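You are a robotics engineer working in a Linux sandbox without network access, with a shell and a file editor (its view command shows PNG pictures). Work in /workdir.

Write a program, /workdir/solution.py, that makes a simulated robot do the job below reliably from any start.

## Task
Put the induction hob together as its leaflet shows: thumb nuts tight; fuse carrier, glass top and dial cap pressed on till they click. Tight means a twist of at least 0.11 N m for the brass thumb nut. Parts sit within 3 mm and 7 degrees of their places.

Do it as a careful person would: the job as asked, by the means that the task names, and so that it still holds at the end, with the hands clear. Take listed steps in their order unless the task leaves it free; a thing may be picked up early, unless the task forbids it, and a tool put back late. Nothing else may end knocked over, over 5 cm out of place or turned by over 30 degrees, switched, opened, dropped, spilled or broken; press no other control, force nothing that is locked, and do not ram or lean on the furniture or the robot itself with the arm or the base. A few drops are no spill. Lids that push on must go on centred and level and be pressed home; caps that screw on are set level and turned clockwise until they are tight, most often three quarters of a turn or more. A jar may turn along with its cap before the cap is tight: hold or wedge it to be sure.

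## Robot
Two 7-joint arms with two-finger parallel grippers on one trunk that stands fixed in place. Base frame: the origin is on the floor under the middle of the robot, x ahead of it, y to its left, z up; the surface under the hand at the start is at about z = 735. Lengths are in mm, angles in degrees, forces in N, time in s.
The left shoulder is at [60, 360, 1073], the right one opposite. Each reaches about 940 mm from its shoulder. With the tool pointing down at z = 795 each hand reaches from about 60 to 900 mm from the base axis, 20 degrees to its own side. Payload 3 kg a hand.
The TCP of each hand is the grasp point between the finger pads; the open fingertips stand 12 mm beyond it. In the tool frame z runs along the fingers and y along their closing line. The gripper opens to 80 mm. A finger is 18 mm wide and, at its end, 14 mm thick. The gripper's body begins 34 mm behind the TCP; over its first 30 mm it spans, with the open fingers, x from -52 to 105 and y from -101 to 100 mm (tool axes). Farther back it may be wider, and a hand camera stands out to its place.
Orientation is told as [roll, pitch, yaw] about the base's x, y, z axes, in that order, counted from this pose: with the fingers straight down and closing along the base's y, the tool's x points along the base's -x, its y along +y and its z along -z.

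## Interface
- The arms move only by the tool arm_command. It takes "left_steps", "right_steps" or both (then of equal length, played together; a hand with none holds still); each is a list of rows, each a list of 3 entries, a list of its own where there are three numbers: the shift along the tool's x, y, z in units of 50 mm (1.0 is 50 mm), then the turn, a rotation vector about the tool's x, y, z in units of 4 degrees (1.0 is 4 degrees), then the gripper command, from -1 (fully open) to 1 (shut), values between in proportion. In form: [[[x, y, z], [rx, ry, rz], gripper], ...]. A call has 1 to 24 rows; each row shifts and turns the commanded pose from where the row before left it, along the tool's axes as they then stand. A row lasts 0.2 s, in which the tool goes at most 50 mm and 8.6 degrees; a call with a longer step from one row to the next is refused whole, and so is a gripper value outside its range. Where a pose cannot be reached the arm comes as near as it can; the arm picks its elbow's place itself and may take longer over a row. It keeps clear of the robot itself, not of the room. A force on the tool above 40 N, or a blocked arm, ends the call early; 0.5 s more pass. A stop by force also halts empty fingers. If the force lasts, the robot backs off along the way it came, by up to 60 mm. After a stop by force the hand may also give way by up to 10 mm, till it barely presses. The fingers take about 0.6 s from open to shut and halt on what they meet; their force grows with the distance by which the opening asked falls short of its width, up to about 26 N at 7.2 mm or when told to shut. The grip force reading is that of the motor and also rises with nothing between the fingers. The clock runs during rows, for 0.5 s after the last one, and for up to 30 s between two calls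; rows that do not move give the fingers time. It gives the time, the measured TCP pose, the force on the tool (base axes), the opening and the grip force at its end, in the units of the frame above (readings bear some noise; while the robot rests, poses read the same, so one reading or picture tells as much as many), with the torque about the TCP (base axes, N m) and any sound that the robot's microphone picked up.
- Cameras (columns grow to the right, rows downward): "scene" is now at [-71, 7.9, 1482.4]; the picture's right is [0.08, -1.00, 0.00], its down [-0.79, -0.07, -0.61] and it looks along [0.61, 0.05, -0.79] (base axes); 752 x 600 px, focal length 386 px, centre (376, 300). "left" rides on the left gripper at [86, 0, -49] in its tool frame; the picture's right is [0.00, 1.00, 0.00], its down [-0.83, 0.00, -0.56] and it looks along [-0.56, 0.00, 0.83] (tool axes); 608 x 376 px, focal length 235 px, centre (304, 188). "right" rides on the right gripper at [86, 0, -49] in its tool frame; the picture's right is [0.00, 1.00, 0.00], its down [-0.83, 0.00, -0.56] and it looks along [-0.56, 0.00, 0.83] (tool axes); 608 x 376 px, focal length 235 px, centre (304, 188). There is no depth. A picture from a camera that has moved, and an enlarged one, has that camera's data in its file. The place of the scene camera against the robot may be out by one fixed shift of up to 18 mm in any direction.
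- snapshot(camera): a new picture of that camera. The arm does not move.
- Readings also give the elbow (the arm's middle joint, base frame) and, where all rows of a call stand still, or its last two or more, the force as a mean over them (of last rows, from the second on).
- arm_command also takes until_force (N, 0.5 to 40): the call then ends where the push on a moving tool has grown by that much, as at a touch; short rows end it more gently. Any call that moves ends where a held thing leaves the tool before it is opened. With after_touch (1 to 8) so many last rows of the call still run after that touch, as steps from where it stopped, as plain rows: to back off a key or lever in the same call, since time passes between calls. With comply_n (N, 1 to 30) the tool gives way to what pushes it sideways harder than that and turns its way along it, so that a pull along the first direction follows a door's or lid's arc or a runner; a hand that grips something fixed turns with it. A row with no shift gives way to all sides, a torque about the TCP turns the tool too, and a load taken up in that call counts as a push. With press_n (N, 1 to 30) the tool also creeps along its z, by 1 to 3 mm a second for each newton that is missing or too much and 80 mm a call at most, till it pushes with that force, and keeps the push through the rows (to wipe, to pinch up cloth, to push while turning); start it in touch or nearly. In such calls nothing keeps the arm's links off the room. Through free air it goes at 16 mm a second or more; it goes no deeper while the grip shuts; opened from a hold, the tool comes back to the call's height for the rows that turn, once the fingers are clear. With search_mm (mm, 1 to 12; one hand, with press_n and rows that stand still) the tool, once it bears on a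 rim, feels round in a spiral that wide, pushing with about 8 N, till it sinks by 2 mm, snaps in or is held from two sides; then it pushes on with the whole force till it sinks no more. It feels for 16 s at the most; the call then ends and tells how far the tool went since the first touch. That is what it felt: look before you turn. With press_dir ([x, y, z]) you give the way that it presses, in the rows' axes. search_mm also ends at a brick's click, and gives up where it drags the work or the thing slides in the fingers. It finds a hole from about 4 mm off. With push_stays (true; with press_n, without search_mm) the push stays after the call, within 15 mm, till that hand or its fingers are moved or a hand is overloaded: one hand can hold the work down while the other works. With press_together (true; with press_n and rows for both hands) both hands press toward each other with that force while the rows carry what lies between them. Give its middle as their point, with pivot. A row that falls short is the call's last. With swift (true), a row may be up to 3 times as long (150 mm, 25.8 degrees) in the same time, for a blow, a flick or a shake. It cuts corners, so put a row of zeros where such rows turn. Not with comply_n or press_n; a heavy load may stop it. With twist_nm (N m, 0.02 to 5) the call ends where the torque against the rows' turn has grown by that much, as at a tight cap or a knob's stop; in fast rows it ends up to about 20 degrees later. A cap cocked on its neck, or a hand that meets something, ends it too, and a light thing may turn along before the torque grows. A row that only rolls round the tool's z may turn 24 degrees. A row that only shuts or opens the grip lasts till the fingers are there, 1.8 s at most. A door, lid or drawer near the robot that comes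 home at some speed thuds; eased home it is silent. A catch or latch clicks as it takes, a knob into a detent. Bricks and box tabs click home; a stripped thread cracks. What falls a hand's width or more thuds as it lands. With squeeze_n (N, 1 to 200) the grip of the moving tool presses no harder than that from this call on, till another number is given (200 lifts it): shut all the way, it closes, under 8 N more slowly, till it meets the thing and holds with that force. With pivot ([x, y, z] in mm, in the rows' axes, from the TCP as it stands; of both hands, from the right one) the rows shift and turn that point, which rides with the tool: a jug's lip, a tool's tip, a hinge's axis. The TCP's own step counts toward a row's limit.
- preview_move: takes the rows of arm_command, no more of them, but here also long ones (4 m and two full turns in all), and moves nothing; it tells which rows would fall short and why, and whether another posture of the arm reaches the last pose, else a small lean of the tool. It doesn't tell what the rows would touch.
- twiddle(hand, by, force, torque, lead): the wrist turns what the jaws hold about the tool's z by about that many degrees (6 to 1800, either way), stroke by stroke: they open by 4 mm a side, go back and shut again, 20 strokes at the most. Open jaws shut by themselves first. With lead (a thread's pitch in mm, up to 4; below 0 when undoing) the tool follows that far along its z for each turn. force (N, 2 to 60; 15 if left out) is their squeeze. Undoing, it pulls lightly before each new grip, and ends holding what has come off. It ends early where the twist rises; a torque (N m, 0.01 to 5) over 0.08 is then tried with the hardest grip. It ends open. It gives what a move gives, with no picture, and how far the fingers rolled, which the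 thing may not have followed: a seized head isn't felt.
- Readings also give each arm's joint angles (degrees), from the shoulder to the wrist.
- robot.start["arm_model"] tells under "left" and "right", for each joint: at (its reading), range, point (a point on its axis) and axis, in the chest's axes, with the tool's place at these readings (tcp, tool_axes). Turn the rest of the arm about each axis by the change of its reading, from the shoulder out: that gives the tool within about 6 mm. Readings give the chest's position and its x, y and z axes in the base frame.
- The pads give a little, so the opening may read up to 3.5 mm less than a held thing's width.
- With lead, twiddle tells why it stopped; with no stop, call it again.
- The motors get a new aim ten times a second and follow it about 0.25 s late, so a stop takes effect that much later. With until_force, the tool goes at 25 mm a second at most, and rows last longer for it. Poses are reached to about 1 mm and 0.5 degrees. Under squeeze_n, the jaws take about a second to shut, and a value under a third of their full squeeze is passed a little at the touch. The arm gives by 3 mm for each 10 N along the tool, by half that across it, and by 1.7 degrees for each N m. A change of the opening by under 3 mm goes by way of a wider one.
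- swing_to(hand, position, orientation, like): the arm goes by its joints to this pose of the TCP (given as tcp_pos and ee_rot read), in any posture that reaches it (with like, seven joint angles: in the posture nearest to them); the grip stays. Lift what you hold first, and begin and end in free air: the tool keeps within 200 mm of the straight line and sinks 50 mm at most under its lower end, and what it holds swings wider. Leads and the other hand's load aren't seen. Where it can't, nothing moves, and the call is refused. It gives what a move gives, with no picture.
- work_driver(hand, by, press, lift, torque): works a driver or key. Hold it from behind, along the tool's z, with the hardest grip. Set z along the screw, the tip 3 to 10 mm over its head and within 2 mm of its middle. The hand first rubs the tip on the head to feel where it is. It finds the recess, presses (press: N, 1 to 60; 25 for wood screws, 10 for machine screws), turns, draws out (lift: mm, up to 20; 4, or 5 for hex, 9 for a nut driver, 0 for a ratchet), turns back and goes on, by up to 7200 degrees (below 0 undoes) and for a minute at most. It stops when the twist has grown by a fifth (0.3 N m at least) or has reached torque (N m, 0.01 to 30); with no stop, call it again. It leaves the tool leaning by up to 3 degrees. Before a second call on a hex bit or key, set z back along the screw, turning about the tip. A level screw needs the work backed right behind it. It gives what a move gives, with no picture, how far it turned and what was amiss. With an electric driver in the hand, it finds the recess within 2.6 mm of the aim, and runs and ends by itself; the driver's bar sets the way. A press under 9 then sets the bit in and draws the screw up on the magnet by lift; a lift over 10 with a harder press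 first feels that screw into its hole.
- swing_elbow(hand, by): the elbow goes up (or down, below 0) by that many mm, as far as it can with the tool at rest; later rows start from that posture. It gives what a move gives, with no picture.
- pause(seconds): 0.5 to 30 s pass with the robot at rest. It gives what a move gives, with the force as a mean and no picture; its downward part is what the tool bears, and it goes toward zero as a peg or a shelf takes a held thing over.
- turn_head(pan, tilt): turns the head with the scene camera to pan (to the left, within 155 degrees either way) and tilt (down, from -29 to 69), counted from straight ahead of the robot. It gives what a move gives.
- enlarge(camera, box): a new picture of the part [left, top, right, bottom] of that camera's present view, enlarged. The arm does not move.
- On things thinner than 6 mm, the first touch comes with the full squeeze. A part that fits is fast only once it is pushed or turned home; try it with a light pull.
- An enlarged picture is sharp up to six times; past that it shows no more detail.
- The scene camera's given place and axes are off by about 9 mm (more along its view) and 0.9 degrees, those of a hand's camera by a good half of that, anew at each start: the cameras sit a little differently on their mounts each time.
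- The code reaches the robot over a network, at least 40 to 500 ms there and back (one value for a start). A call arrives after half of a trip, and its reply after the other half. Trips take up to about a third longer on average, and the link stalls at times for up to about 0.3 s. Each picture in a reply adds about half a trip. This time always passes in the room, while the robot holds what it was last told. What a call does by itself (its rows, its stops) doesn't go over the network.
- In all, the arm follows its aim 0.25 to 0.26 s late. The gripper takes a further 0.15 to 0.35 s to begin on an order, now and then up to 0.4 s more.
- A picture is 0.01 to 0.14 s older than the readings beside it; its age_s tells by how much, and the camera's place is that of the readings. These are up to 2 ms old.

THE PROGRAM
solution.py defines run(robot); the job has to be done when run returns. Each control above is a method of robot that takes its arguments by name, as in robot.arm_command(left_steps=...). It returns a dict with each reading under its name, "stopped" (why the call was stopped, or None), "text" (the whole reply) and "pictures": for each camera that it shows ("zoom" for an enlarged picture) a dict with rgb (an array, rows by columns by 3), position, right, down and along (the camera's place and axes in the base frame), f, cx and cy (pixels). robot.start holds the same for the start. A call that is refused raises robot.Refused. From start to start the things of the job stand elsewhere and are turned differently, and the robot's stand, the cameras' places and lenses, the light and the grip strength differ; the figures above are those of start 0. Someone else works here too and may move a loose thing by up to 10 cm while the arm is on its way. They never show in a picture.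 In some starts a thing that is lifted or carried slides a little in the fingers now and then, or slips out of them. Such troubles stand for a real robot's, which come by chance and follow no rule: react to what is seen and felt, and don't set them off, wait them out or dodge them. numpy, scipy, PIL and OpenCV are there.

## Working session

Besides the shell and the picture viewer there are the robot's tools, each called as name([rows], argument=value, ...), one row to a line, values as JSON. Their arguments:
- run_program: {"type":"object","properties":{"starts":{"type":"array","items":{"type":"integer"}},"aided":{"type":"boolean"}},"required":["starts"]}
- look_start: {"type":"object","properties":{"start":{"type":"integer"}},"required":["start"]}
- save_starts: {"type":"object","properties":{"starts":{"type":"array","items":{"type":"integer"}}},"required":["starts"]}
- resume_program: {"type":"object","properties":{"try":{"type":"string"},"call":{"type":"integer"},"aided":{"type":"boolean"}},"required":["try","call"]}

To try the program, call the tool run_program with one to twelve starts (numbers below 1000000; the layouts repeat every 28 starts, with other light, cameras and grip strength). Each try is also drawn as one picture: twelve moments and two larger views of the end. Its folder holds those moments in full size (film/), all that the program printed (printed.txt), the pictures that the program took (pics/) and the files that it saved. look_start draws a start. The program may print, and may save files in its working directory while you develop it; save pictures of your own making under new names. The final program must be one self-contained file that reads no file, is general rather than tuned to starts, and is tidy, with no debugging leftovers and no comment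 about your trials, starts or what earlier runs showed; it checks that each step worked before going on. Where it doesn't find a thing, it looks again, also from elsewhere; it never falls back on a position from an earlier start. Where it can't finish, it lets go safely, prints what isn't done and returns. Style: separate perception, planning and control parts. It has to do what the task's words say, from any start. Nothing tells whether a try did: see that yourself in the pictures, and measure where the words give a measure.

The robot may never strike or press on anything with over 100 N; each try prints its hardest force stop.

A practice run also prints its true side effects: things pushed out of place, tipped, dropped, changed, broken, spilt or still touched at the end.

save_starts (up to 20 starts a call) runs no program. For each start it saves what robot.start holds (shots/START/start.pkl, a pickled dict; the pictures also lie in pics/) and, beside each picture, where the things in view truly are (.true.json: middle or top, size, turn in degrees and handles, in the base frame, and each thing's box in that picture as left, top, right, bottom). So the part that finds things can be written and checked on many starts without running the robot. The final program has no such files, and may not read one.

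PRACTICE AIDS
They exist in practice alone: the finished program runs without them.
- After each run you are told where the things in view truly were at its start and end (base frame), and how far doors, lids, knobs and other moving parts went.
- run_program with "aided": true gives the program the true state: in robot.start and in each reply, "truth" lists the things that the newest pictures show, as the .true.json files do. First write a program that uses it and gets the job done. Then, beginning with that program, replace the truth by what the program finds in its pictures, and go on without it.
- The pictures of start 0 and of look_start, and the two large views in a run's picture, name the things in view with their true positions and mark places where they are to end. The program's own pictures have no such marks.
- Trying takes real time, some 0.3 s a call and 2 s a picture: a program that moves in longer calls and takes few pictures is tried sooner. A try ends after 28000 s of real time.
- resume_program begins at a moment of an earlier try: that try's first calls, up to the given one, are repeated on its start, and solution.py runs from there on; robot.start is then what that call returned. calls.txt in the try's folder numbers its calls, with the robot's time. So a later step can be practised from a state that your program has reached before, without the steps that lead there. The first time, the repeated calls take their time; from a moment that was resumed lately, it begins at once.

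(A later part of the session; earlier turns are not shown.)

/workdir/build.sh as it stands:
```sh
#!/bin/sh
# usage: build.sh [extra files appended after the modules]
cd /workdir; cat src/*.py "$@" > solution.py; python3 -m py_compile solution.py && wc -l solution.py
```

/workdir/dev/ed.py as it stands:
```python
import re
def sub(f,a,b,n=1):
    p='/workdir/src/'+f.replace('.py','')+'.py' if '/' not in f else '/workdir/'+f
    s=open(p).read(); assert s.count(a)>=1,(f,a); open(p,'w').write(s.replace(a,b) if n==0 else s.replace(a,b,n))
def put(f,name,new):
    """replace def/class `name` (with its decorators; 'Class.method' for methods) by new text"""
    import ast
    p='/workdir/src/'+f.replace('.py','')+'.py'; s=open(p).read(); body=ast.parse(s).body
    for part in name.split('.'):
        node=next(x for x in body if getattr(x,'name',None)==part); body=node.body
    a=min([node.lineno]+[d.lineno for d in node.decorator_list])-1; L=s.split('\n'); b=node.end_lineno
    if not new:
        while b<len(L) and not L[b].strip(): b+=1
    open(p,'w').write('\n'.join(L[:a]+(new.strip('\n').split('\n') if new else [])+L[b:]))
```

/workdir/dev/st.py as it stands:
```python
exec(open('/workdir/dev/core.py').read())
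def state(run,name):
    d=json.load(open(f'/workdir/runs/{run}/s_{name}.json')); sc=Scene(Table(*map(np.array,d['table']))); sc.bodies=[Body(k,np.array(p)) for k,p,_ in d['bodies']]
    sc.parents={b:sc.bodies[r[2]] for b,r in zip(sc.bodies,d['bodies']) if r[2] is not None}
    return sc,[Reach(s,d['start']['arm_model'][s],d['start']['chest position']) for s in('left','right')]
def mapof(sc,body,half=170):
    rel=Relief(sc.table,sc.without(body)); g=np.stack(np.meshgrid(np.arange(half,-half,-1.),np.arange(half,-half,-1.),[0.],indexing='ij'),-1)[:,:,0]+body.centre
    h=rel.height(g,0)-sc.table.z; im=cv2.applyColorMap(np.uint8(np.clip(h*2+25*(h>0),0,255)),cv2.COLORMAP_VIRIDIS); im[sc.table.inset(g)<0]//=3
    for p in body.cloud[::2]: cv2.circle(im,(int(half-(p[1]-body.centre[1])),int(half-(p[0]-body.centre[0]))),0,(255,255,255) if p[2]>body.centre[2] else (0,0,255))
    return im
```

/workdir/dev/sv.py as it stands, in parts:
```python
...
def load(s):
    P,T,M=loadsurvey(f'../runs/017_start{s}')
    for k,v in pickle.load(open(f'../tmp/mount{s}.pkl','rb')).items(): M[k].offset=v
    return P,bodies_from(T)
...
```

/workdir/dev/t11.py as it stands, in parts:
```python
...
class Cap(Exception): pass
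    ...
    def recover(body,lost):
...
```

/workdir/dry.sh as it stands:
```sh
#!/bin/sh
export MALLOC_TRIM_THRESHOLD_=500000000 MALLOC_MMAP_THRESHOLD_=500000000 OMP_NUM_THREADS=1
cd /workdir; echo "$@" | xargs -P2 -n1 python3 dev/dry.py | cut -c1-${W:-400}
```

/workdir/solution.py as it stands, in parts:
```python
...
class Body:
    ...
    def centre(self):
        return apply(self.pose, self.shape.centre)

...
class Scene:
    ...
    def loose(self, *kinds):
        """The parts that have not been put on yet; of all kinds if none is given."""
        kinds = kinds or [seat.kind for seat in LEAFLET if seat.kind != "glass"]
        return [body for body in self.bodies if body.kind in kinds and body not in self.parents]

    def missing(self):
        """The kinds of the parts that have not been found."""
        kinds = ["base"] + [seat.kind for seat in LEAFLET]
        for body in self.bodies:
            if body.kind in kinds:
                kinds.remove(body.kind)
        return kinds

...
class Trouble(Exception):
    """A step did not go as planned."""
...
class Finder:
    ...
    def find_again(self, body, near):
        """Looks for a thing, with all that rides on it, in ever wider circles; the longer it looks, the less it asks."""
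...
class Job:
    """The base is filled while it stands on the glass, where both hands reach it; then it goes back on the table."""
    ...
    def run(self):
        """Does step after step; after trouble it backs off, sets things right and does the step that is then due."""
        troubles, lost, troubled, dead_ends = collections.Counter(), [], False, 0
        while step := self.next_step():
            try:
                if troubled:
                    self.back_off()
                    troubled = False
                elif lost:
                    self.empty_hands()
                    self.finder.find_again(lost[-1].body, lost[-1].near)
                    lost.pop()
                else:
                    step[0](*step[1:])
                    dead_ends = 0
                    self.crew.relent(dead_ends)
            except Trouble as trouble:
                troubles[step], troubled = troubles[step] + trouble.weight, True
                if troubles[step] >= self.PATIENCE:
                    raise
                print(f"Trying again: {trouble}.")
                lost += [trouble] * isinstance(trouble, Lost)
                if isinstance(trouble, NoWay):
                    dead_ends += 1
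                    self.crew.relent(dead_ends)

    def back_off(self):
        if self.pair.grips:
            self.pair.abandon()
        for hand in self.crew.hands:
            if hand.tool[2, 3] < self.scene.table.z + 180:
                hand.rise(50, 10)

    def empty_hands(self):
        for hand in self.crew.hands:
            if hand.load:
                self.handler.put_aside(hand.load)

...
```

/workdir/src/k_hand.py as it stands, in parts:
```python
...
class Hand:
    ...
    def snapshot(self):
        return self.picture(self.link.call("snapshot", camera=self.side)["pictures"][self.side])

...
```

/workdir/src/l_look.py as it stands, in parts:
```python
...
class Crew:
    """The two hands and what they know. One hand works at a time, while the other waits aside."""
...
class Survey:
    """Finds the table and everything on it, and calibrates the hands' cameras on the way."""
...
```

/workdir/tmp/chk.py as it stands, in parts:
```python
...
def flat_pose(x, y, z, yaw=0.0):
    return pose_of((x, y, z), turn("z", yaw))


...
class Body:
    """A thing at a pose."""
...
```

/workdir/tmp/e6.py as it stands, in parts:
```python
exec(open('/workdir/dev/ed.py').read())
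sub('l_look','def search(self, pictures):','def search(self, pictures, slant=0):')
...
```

```bash
cd /workdir; for r in runs/03[2-5]_start*; do echo $r $(stat -c %y $r/solution.py | cut -c12-19) first $(ls -tr --time-style=+%T -l $r/pics 2>/dev/null| sed -n 2p | awk '{print $6}') last $(ls -t --time-style=+%T -l $r/pics 2>/dev/null | sed -n 2p | awk '{print $6}') film $(stat -c %y $r/film.png 2>/dev/null| cut -c12-19) pics $(ls $r/pics/*.png 2>/dev/null| wc -l); done; nproc; uptime; ps aux --sort=-%cpu | head -5 | cut -c1-200; free -m; df -h /workdir | tail -1
```

```text
runs/032_start131 12:51:19 first 00:00:00 last 00:00:00 film 00:00:00 pics 325
runs/032_start132 12:51:40 first 00:00:00 last 00:00:00 film 00:00:00 pics 264
runs/032_start133 12:51:18 first 00:00:00 last 00:00:00 film 00:00:00 pics 230
runs/032_start134 12:52:05 first 00:00:00 last 00:00:00 film 00:00:00 pics 64
runs/032_start135 12:51:19 first 00:00:00 last 00:00:00 film 00:00:00 pics 317
runs/032_start136 12:51:42 first 00:00:00 last 00:00:00 film pics 23
runs/032_start137 12:51:43 first 00:00:00 last 00:00:00 film pics 23
runs/032_start138 12:52:08 first 00:00:00 last 00:00:00 film 00:00:00 pics 283
runs/032_start139 12:51:19 first 00:00:00 last 00:00:00 film 00:00:00 pics 307
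runs/032_start140 12:51:41 first 00:00:00 last 00:00:00 film 00:00:00 pics 282
runs/033_start141 14:20:57 first 00:00:00 last 00:00:00 film 00:00:00 pics 280
runs/033_start142 14:20:57 first 00:00:00 last 00:00:00 film 00:00:00 pics 290
runs/033_start143 14:20:57 first 00:00:00 last 00:00:00 film 00:00:00 pics 331
runs/033_start144 14:20:58 first 00:00:00 last 00:00:00 film 00:00:00 pics 218
runs/034_start145 15:14:19 first 00:00:00 last 00:00:00 film 00:00:00 pics 306
runs/034_start146 15:14:42 first 00:00:00 last 00:00:00 film 00:00:00 pics 280
runs/034_start147 15:14:19 first 00:00:00 last 00:00:00 film 00:00:00 pics 285
runs/034_start148 15:14:45 first 00:00:00 last 00:00:00 film 00:00:00 pics 275
runs/034_start149 15:14:19 first 00:00:00 last 00:00:00 film 00:00:00 pics 338
runs/034_start150 15:14:19 first 00:00:00 last 00:00:00 film 00:00:00 pics 332
runs/035_start151 16:18:05 first 00:00:00 last 00:00:00 film 00:00:00 pics 247
runs/035_start152 16:18:04 first 00:00:00 last 00:00:00 film 00:00:00 pics 259
runs/035_start153 16:18:05 first 00:00:00 last 00:00:00 film 00:00:00 pics 293
runs/035_start154 16:18:05 first 00:00:00 last 00:00:00 film 00:00:00 pics 192
2
 17:22:54 up  5:15,  0 users,  load average: 0.00, 0.02, 0.00
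USER       PID %CPU %MEM    VSZ   RSS TTY      STAT START   TIME COMMAND
agent    12457  2.9  0.0   5704  2936 ?        S    17:22   0:00 bash /dev/fd/3
root         1  0.8  0.3  66208 13848 ?        S<Ll 12:07   2:32 /process_api --firecracker-init --addr 0.0.0.0:2024 --max-ws-buffer-size 32768 --block-local-connections --log-vsock-port 5002 --contro
root        51  0.4  0.0      0     0 ?        S    12:07   1:31 [kswapd0]
               total        used        free      shared  buff/cache   available
Mem:            3984         365        3565          13         301        3619
Swap:              0           0           0
/dev/vda        252G  4.7G   77G   6% /
```

```bash
cd /workdir && cat src/n_pair.py; sed -n 235,350p src/m_handle.py
```

```text
class Pair:
    """Both hands, carrying the glass or the base between them by two of its corners."""
    SQUEEZES = {"glass": 22.0, "base": 28.0}
    GIVE = 0.15  # mm for each newton

    def __init__(self, crew, finder):
        self.crew, self.scene, self.finder = crew, crew.scene, finder
        self.hands, self.link = crew.hands, crew.link
        self.body = self.grips = None

    @property
    def squeeze(self):
        left, right = self.hands
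        line = unit((right.tool[:3, 3] - left.tool[:3, 3]) * (1, 1, 0))
        return float((right.reading("force") - left.reading("force")) @ line / 2)

    @property
    def gap(self):
        return distance(*(hand.tool for hand in self.hands))

    @property
    def pushes(self):
        """The downward push of each hand; below zero while it bears a weight."""
        return [hand.reading("force")[2] for hand in self.hands]

    def move(self, goals, step=25.0, count=1, **options):
        count = max(count, *(len(hand.rows([goal], step)) for hand, goal in zip(self.hands, goals)))
        rows = {f"{hand.side}_steps": hand.rows([goal], step, count) for hand, goal in zip(self.hands, goals)}
        return self.link.call("arm_command", **rows, **options)

    @staticmethod
    def spread(tools, by):
        line = unit((tools[1][:3, 3] - tools[0][:3, 3]) * (1, 1, 0))
        return shifted(tools[0], -by * line), shifted(tools[1], by * line)

    def pictures(self):
        return [hand.snapshot() for hand in self.hands]

    def take(self, body, goal):
        """Straddles two corners of a thing, so that it can be carried to the goal, and presses them together."""
        crew, self.body = self.crew, body
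        starts = [shifted(body.pose, share * unit(goal[:3, 3] - body.pose[:3, 3])) for share in (0, 4, 8)]
        plans = (plan_cradles(crew.reaches, body.kind, [start, goal], crew.relief(body)) for start in starts)
        plan = next(filter(None, plans), None)
        if plan is None:
            raise NoWay(f"the hands can't hold the {body.kind} on its way")
        for hand in self.hands:
            crew.park(hand)
        for hand, tool in zip(self.hands, self.spread([body.pose @ grip for grip in plan[1]], 6)):
            hand.asked = CRADLE_OPENING
            hand.travel(raised(tool, 70), crew.relief())
        self.finder.confirm(body, self.pictures())
        wide = self.spread([body.pose @ grip for grip in plan[1]], 6)
        self.move([raised(tool, 32) for tool in wide])
        if self.move(wide, step=4, until_force=8)["stopped"]:
            raise Trouble(f"the fingers met something beside the {body.kind}")
        for share in (0.4, 1.0):
            self.move([hand.tool for hand in self.hands], count=7, press_n=share * self.SQUEEZES[body.kind], press_together=True)
        self.grips = [inverse(body.pose) @ hand.tool for hand in self.hands]
        if self.squeeze < self.SQUEEZES[body.kind] / 2:
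            raise Trouble(f"the hands did not close on the {body.kind}")

    def carry(self, pose, step=20.0):
        """Carries the load in a straight line, leg by leg; the gap between the hands is trimmed to keep the squeeze."""
        body, start = self.body, self.body.pose
        legs = int(max(distance(start, pose) / 40, angle_between(start, pose) / 8)) + 1
        for leg in range(1, legs + 1):
            self.scene.move(body, blend(start, pose, leg / legs))
            goals = [body.pose @ grip for grip in self.grips]
            gap = self.gap + 2 * self.GIVE * (self.squeeze - self.SQUEEZES[body.kind])
            reply = self.move(self.spread(goals, (gap - distance(*goals)) / 2), step)
            if self.squeeze < 5:
                raise Lost(body)
            if halted(reply) or fell_short(reply):
                raise Trouble(f"the hands were stopped with the {body.kind}")

    def see_load(self, pictures):
        """Finds how the load sits between the hands."""
        if self.scene.refit(self.body, pictures, Belief((3, 3, 2, 1.5, 1.5, 1)), (4, 2, 1, 0.5)):
            self.grips = [inverse(self.body.pose) @ hand.tool for hand in self.hands]

    def bring(self, goal):
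        """Lifts the load over what is in its way and holds it above the goal."""
        body, relief = self.body, self.crew.relief(self.body)
        under = np.vstack([body.shape.skin * (1, 1, 0)] + [apply(grip, hand_points(CRADLE_OPENING)[::3]) for grip in self.grips])
        way = [blend(body.pose, goal, share) for share in np.linspace(0, 1, 12)]
        height = max(pose[2, 3] - relief.headroom(apply(pose, under), 6) for pose in way) + 12
        height = max(height, body.pose[2, 3] + 12, goal[2, 3] + 12)
        self.carry(raised(body.pose, 10), 4)
        self.see_load(self.pictures())
        self.carry(raised(body.pose, height - body.pose[2, 3]), 10)
        self.carry(raised(goal, height - goal[2, 3]))

    def lower(self, goal, begin, force):
        """Lowers the load from that height over the goal till the hands push with that force, it catches or it clicks."""
        self.link.sounds.clear()
        with contextlib.suppress(Trouble):
            for height in np.arange(begin, -8, -1.5):
                self.carry(raised(goal, height), 3)
                if sum(self.pushes) > force or max(self.pushes) > 14 or self.link.clicked():
                    return

    def release(self):
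        """Draws the hands apart till they are clear of the load, and up."""
        wanted = self.gap + 12 * bool(self.grips)
        self.grips = None
        for _ in range(5):
            if self.gap < wanted - 1:
                self.move(self.spread([hand.tool for hand in self.hands], min(8.0, (wanted - self.gap) / 2 + 1)), step=4)
        for height, step in ((25, 8), (45, 25)):
            above = [raised(hand.tool, height) for hand in self.hands]
            if self.move(above, step)["stopped"]:
                self.move(above, step)

    def abandon(self):
        """Sets the load down where it is, if it is still held, and lets go."""
        body = self.body
        if self.squeeze > 5:
            drop = max(0.0, self.crew.relief(body).headroom(apply(body.pose, body.shape.skin * (1, 1, 0)), 0))
            self.lower(raised(body.pose, -drop), drop, -2)
        self.release()

    def lay(self, body, goal):
        """Takes the glass or the base to another place."""
        self.take(body, goal)
        self.bring(goal)
        self.carry(raised(goal, 12), 10)
        self.see_load(self.pictures())
        self.lower(goal, 3, -2)
        self.release()
        self.scene.move(body, goal)
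        self.finder.confirm(body, self.pictures())

    def put_on(self, body, seat):
        """Puts the glass on the base and presses it home."""
        base = self.scene.first(seat.parent)
        self.take(body, seat.nearest(base.pose, body.pose))
        self.bring(base.pose @ seat.pose)
        for height in (seat.entry + 8, seat.entry + 2):
            self.carry(raised(base.pose @ seat.pose, height), 8)
            pictures = self.pictures()
            self.see_load(pictures)
            if not self.scene.refit(base, pictures, NUDGED):
                raise Lost(base)
        self.lower(base.pose @ seat.pose, seat.entry, 22)
        self.release()
        self.scene.refit(body, self.pictures(), Belief((2, 2, 4, 1.5, 1.5, 1)), (5, 2.5, 1, 0.5))
        if hand.grip is not grip and not setting(hand.reach, hand.grip, [goal], self.crew.relief()):
            raise Trouble(f"the {body.kind} has slid in the fingers")
        return goal

    def see_parent(self, seat, pictures):
        parent = self.scene.first(seat.parent)
        carrier = parent if parent.kind == "glass" else self.scene.first("base")
        self.finder.follow(carrier, pictures)
        if parent is not carrier and not self.scene.refit(parent, pictures, SEATED, (1.5, 0.7, 0.4)):
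            raise Lost(parent)

    def lower(self, hand, seat, goal):
        """Lowers the load into its seat, and feels for the way in if it meets the rim; whether it has gone in."""
        body, link = hand.load, self.crew.link
        for low, step, force in ((seat.entry - 3.5, 0.8, 4), (2.5, 2, 6), (-3, 1, 5)):
            if hand.height_over(goal) > low and hand.feel(raised(hand.tool, low - hand.height_over(goal)), step, force):
                break
        if hand.height_over(goal) > seat.entry - 2.5 and not link.clicked():
            hand.push(8, search_mm=3)
            if not link.clicked():
                goal = self.line_up(hand, seat, goal)
                height, aside = hand.height_over(goal), np.linalg.norm((goal - body.pose)[:2, 3])
                askew = height > 9 and angle_between(goal, body.pose) > 5
                if height > seat.entry - 2 or (hand.sees_load and (askew or aside > (3.5 if height < 2.5 else 1.8))):
                    return False
        if seat.fastening == "click" and not link.clicked():
            hand.push(22)
        elif not seat.fastening and hand.height_over(goal) > hand.grip.handle.short + 1.5:
            hand.push(8)
        return hand.height_over(goal) < hand.grip.handle.short + 10

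    def come_to_nut(self, body, seat, grip):
        """Shuts a hand on a nut that is already on its stud; gives that hand."""
        crew, parent = self.crew, self.scene.first(seat.parent)
        carry = plan_carry(holds_of(crew.reaches, body.kind, 0), None, seat.poses(parent.pose), crew.relief(body))
        if carry is None:
            raise NoWay(f"the {body.kind} can't be reached on its stud")
        hand = crew.use(carry.reach)
        hand.asked = grip.opening(4)
        hand.travel(raised(carry.goal @ grip.tool, 30), crew.relief())
        self.see_parent(seat, hand.pictures(body.cloud, 12))
        home = raised(seat.nearest(parent.pose, carry.goal) @ grip.tool, grip.handle.short)
        hand.move(raised(home, 16))
        hand.feel(home, 3, 6)
        hand.jaws(0)
        if not hand.spans(grip.handle.width):
            hand.jaws(grip.opening(4))
            raise Lost(body)
        return hand

    def tighten(self, body, seat, hand=None):
        """Screws a nut that sits on its stud down till it is tight; gives the hand that did it."""
        crew, parent, grip = self.crew, self.scene.first(seat.parent), grips_of(body.kind)[0]
        hand = hand or self.come_to_nut(body, seat, grip)
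        home = raised(seat.nearest(parent.pose, hand.tool @ inverse(grip.tool)) @ grip.tool, grip.handle.short)
        over, hand.load = raised(home, hand.tool[2, 3] - home[2, 3]), None
        if distance(hand.tool, over) > 1.2 or angle_between(hand.tool, over) > 2 or distance(over, home) > 6:
            hand.jaws(grip.opening(4))
            hand.move(over, step=4)
            hand.descend(home)
        hand.asked, tight = grip.opening(4), False
        for spell in range(5):
            stop = crew.link.call("twiddle", hand=hand.side, by=900, force=30, torque=1.3 * TIGHT, lead=0.25)["stopped"] or ""
            hand.move(raised(hand.tool, home[2, 3] - hand.tool[2, 3]), step=4)
            tight = bool(stop or spell > 1) and self.resists(hand, grip)
            if tight or "nothing" in stop:
                break
        hand.rise(22, 6)
        hand.rise(23)
        self.scene.move(body, seat.nearest(parent.pose, body.pose))
        if not tight:
            if body.tumbled:
                self.scene.loosen(body)
            raise Trouble(f"the {body.kind} does not come tight")
        return hand

    @staticmethod
    def resists(hand, grip):
        """Takes the nut that stands between the open fingers and turns it slowly; whether that needs the twist asked for."""
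        hand.play([hand.row(rotvec=np.radians((0, 0, -12)))] * 2)
        hand.jaws(0)
        held = hand.spans(grip.handle.width)
        stopped = hand.play([hand.row(rotvec=np.radians((0, 0, 2.5)))] * 12, twist_nm=1.1 * TIGHT)["stopped"]
        hand.jaws(grip.opening(4))
        return held and bool(stopped)

    def error(self, body, seat, hand=None):
        """How far a part is from its seat, in mm and degrees, as that hand sees it or else as it looks from elsewhere."""
        scene, parent = self.scene, self.scene.first(seat.parent)
        released = inverse(parent.pose) @ body.pose
        scene.move(body, seat.nearest(parent.pose, body.pose))
        views = (self.crew.view(body.centre, 130 + body.shape.radius, facing=facing) for facing in (0, 90, -90))
        for viewer in filter(None, itertools.chain([hand], views)):
            pictures = viewer.pictures(body.cloud, 12)
            self.see_parent(seat, pictures)
            starts = [parent.pose @ released, raised(body.pose, seat.entry)]
            if scene.refit(body, pictures, Belief((0.7, 0.7, 4, 3, 3, 3)), least=0.5, starts=starts):
                right = seat.nearest(parent.pose, body.pose)
                return distance(right, body.pose), angle_between(right, body.pose)
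        raise Lost(body)

    def press(self, body, force, hand=None):
        """Presses on the middle of a thing's handle with shut fingers; gives the hand that did it."""
        crew = self.crew
        found = plan_press(crew.reaches, body, crew.relief(), hand and hand.tool)
        if found is None:
            raise NoWay(f"the {body.kind} can't be pressed")
        hand, tool = crew.use(found[0]), found[1]
        hand.asked = 0.0
        hand.travel(raised(tool, 30), crew.relief())
        hand.move(raised(tool, 6))
        if hand.feel(raised(tool, -8), 1, 4):
            hand.push(force)
        hand.rise(45)
        hand.jaws(60)
        return hand
```

```bash
cd /workdir && cat > tmp/e7.py <<'E'
exec(open('/workdir/dev/ed.py').read())
sub('z_job','''                    self.empty_hands()
                    self.finder.find_again(lost[-1].body, lost[-1].near)
''','''                    self.recover(lost[-1].body, lost[-1].near)
''')
sub('z_job','''    def back_off(self):
''','''    def recover(self, body, near):
        """Looks for a lost thing. A part that doesn't show may lie under the glass, which is shifted if it is still bare."""
        self.empty_hands()
        try:
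            self.finder.find_again(body, near)
        except Missing:
            if self.parts or body not in self.scene.loose():
                raise
            self.scene.bodies.remove(body)
            self.shifts, self.cleared = [self.SHIFT, -self.SHIFT], False

    def back_off(self):
''')
E
python3 tmp/e7.py && cat > dev/tstop.py <<'E'


def _stop(self):
    print("cleared; missing:", self.scene.missing(), "nuts:", [b.centre.round().tolist() for b in self.scene.loose("nut")])
    self.PATIENCE = 0
    raise Trouble("partial test ends here on purpose")
Job.raise_base = _stop
E
./build.sh && cp solution.py bak/solution_036_plain.py && rm -rf bak/src_036 && cp -r src bak/src_036 && ./build.sh dev/tstop.py
```

```text
3388 solution.py
3395 solution.py
```

resume_program(try="035_start154", call=0, aided=false)

```text
refused: call: 1 to 358 in that try
```

```bash
cd /workdir; head -4 runs/035_start154/calls.txt; tail -9 solution.py; grep -n "robot.start\|start\[" src/*.py | cut -c1-170; grep -ln "arm_model" dev/*.py; ls runs | tail -6
```

```text
1 0.2 s snapshot
2 0.6 s enlarge
3 1.1 s snapshot
4 1.4 s enlarge
        with contextlib.suppress(Trouble):
            crew.park(hand)


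def _stop(self):
    print("cleared; missing:", self.scene.missing(), "nuts:", [b.centre.round().tolist() for b in self.scene.loose("nut")])
    self.PATIENCE = 0
    raise Trouble("partial test ends here on purpose")
Job.raise_base = _stop
src/b_shapes.py:42:            b = (way[:, :2] * start[:, :2]).sum(1)
src/b_shapes.py:43:            root = b * b - a * ((start[:, :2] ** 2).sum(1) - half[0] ** 2)
src/f_reach.py:54:            twist = b[5] - a[5] + wrap(yaw_of(goal[:3, :3] @ start[:3, :3].T) - b[5] + a[5])
src/f_reach.py:55:            poses = [pose_of(pose[:3, 3], turn("z", share * twist) @ start[:3, :3]) for pose, share in zip(poses, shares)]
src/h_plan.py:148:            starts = [start for start in starts if stance(start[1], shifted(start[2], (length + 6) * way), 0, others)]
src/h_plan.py:153:                cost, reach, tool = min(starts, key=lambda start: start[0])
src/h_plan.py:404:    for height in np.arange(min(start[2, 3], goal[2, 3]), relief.table.z + 460, 12):
src/k_hand.py:37:        self.robot, self.readings, self.sounds = robot, robot.start, []
src/k_hand.py:64:        start = link.robot.start
src/k_hand.py:65:        self.reach = Reach(side, start["arm_model"][side], start["chest position"])
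src/l_look.py:249:            reply = link.robot.start if pan is None else link.call("snapshot", camera="scene")
dev/harness.py
dev/iktest.py
dev/rp.py
dev/st.py
034_start149
034_start150
035_start151
035_start152
035_start153
035_start154
```

```bash
cd /workdir && python3 - <<'E'
import json
s=json.load(open('runs/032_start133/s_survey.json')).get('start') or json.load(open('runs/024_start28/s_survey.json'))['start']
open('dev/tstop.py','w').write(f'''

import time as _time
_MODEL = {s["arm_model"]!r}
class _End(Exception):
    pass
def run(robot):
    began = _time.monotonic()
    reply = dict(robot.pause(seconds=0.5))
    reply["pictures"] = robot.snapshot(camera="scene")["pictures"]
    reply["arm_model"] = robot.start.get("arm_model") or _MODEL
    robot.start.update(reply)
    crew = Crew(robot)
    call = crew.link.call
    def guarded(name, **arguments):
        if _time.monotonic() - began > 1260 or crew.link.readings["clock"] > 900:
            raise _End("test time used up")
        return call(name, **arguments)
    crew.link.call = guarded
    def nuts(tag):
        print(tag, round(crew.link.readings["clock"]), crew.scene.missing(), [b.centre.round().tolist() for b in crew.scene.loose("nut")])
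    def stop():
        raise _End("all cleared")
    try:
        Survey(crew).run()
        nuts("survey")
        if "nut" in crew.scene.missing():
            crew.scene.bodies.append(Body("nut", flat_pose(517, 328, crew.scene.table.z, 0)))
        job = Job(crew)
        job.raise_base = stop
        shift = job.shift_glass
        job.shift_glass = lambda s: (nuts(f"shift {{s}}"), shift(s))
        job.run()
    except (_End, Trouble) as end:
        nuts(f"partial test ends: {{end}}")
''')
E
./build.sh dev/tstop.py; grep -n "robot.start" dev/rp.py dev/st.py dev/harness.py | cut -c1-200 | head
```

```text
3423 solution.py
dev/harness.py:86:      parts=[(LEAFLET.index(s),sc.bodies.index(b)) for s,b in job.parts.items()] if job else [],start={k:crew.link.robot.start[k] for k in('arm_model','chest position')},
dev/harness.py:89:    d=json.load(open(path)); crew=Crew.__new__(Crew); robot.start.update(d['start']) if 'arm_model' not in robot.start else None
```

resume_program(try="035_start154", call=102, aided=false)

```text
start 154: the program ran to its end; ended at 822 s after 350 calls; force stops 0; side effects: none; picture: runs/036_start154/film.png
truly, at the start (base frame, mm): hob base middle [761.0, 405.0, 761.0], turned -134.0 degrees; hob fan rotor middle [768.0, 118.0, 743.0], turned -131.0 degrees; hob fan bracket middle [641.0, 497.0, 741.0], turned -137.0 degrees; air guide middle [858.0, -128.0, 748.0], turned 95.0 degrees; hob main board middle [677.0, -71.0, 746.0], turned -136.0 degrees; hob heat sink middle [656.0, 36.0, 753.0], turned -137.0 degrees; mains inlet middle [562.0, 437.0, 745.0], turned -51.0 degrees; vent grille middle [830.0, -32.0, 747.0], turned 85.0 degrees; hob coil middle [888.0, 226.0, 744.0], turned -135.0 degrees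; heat sensor middle [507.0, -93.0, 743.0], turned -69.0 degrees; green key board middle [730.0, -239.0, 752.0], turned -99.0 degrees; display module middle [629.0, -182.0, 744.0], turned -40.0 degrees; red fuse carrier middle [576.0, -168.0, 744.0], turned 2.0 degrees; brass thumb nut middle [517.0, 328.0, 741.0], turned -164.0 degrees; brass thumb nut middle [367.0, 202.0, 741.0], turned 95.0 degrees; hob glass top middle [511.0, 129.0, 778.0], turned -135.0 degrees
truly, at the end (base frame, mm): hob base middle [761.0, 405.0, 761.0], turned -134.0 degrees; hob fan rotor middle [768.0, 118.0, 743.0], turned -131.0 degrees; hob fan bracket middle [641.0, 497.0, 741.0], turned -137.0 degrees; air guide middle [858.0, -128.0, 748.0], turned 95.0 degrees; hob main board middle [677.0, -71.0, 746.0], turned -136.0 degrees; hob heat sink middle [656.0, 36.0, 753.0], turned -137.0 degrees; mains inlet middle [562.0, 437.0, 745.0], turned -51.0 degrees; vent grille middle [830.0, -32.0, 747.0], turned 85.0 degrees; hob coil middle [888.0, 226.0, 744.0], turned -135.0 degrees; heat sensor middle [507.0, -93.0, 743.0], turned -69.0 degrees; green key board middle [730.0, -239.0, 752.0], turned -99.0 degrees; display module middle [629.0, -182.0, 744.0], turned -40.0 degrees; red fuse carrier middle [576.0, -168.0, 744.0], turned 2.0 degrees; brass thumb nut middle [722.0, 590.0, 741.0], turned -87.0 degrees; brass thumb nut middle [728.0, -157.0, 741.0], turned 143.0 degrees; brass thumb nut middle [367.0, 202.0, 741.0], turned 95.0 degrees
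survey 421 ['nut', 'nut'] [[366.0, 201.0, 741.0]]
shift 0.0 421 ['nut'] [[366.0, 201.0, 741.0], [517.0, 328.0, 741.0]]
Trying again: the nut is not where it was.
shift 62.0 596 ['nut', 'nut'] [[366.0, 201.0, 741.0]]
shift -62.0 685 ['nut'] [[366.0, 201.0, 741.0], [722.0, 590.0, 741.0]]
shift 0.0 777 [] [[366.0, 201.0, 741.0], [722.0, 590.0, 741.0], [729.0, -157.0, 741.0]]
partial test ends: all cleared 821 [] [[366.0, 201.0, 741.0], [722.0, 590.0, 741.0], [729.0, -157.0, 741.0]]
```

```bash
cd /workdir && ./build.sh && cmp solution.py bak/solution_036_plain.py && echo plain; diff runs/035_start151/solution.py solution.py; grep -nE "truth|open\(|_MODEL|partial test|imwrite|pickle" solution.py; grep -n "^def run\|^import\|^from" solution.py; W=200 Q=1 timeout 60 ./dry.sh 032_start133 | tail -1; python3 - <<'E'
import cv2,numpy as np
cv2.imwrite('tmp/ends.png',np.vstack([cv2.imread(f'runs/035_start{s}/film.png')[600:] for s in (151,152,153)]))
E
```

```text
3388 solution.py
plain
3184,3185c3184
<                     self.empty_hands()
<                     self.finder.find_again(lost[-1].body, lost[-1].near)
---
>                     self.recover(lost[-1].body, lost[-1].near)
3199a3199,3209
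> 
>     def recover(self, body, near):
>         """Looks for a lost thing. A part that doesn't show may lie under the glass, which is shifted if it is still bare."""
>         self.empty_hands()
>         try:
>             self.finder.find_again(body, near)
>         except Missing:
>             if self.parts or body not in self.scene.loose():
>                 raise
>             self.scene.bodies.remove(body)
>             self.shifts, self.cleared = [self.SHIFT, -self.SHIFT], False
6:import collections
7:import contextlib
8:import functools
9:import itertools
10:from dataclasses import dataclass, field, replace
12:import cv2
13:import numpy as np
14:from scipy import fft, ndimage
15:from scipy.spatial import ConvexHull
16:from scipy.spatial.transform import Rotation
3374:def run(robot):
133 OK 19s 3 guidR19@816 coilL28@852 dispR19@811 PAIRb PAIRg
```

View /workdir/tmp/ends.png

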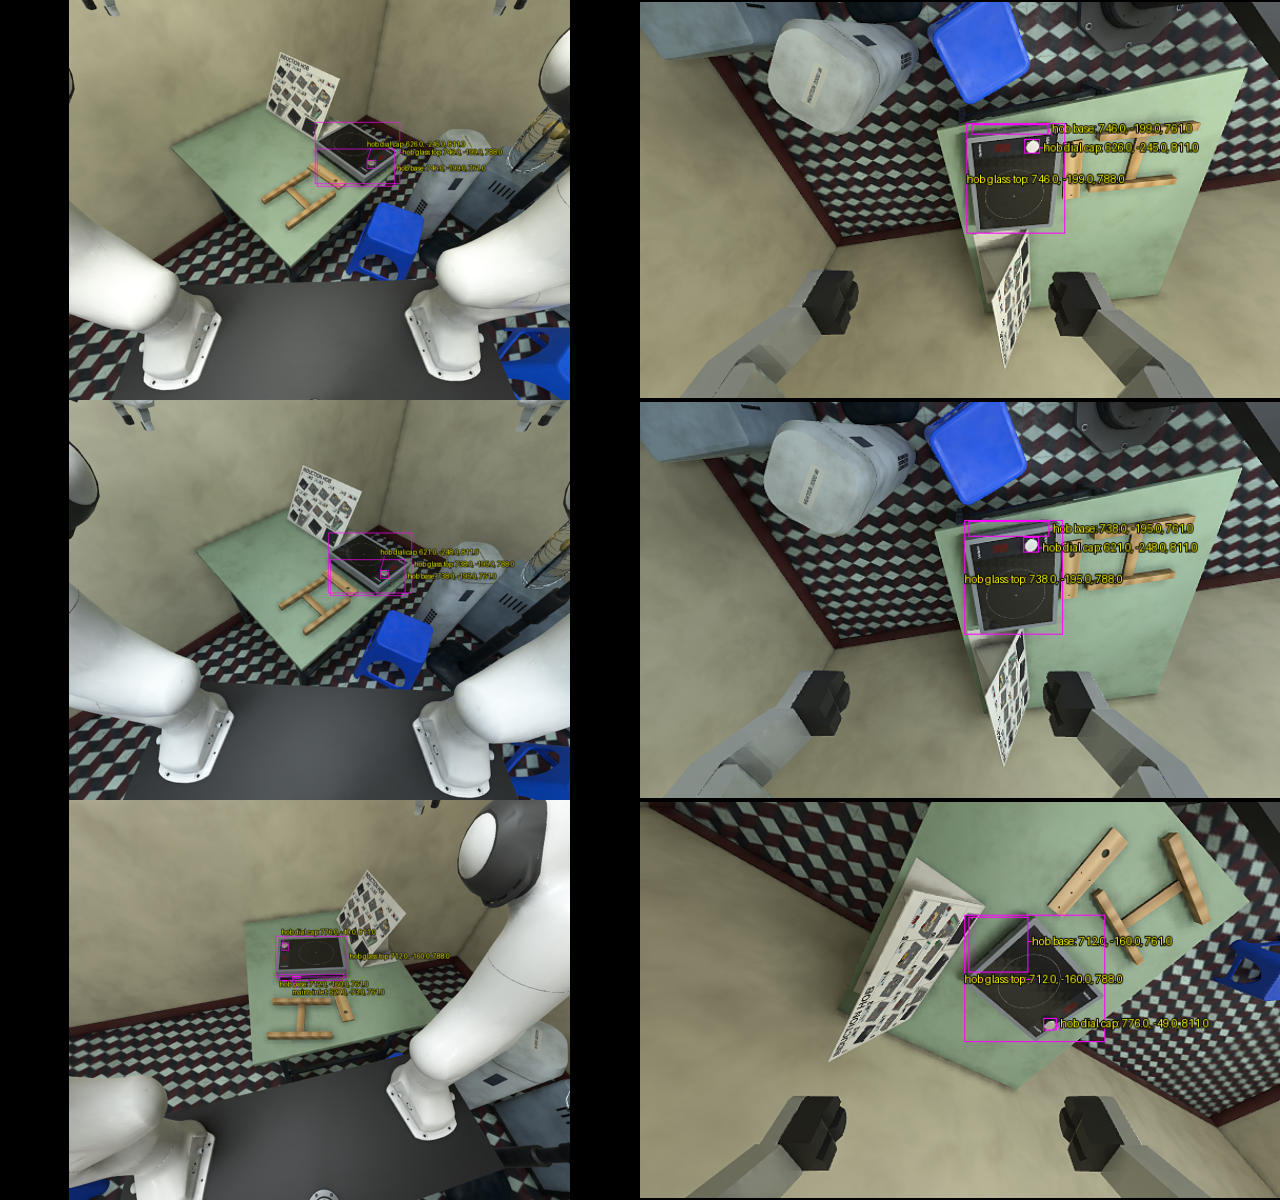

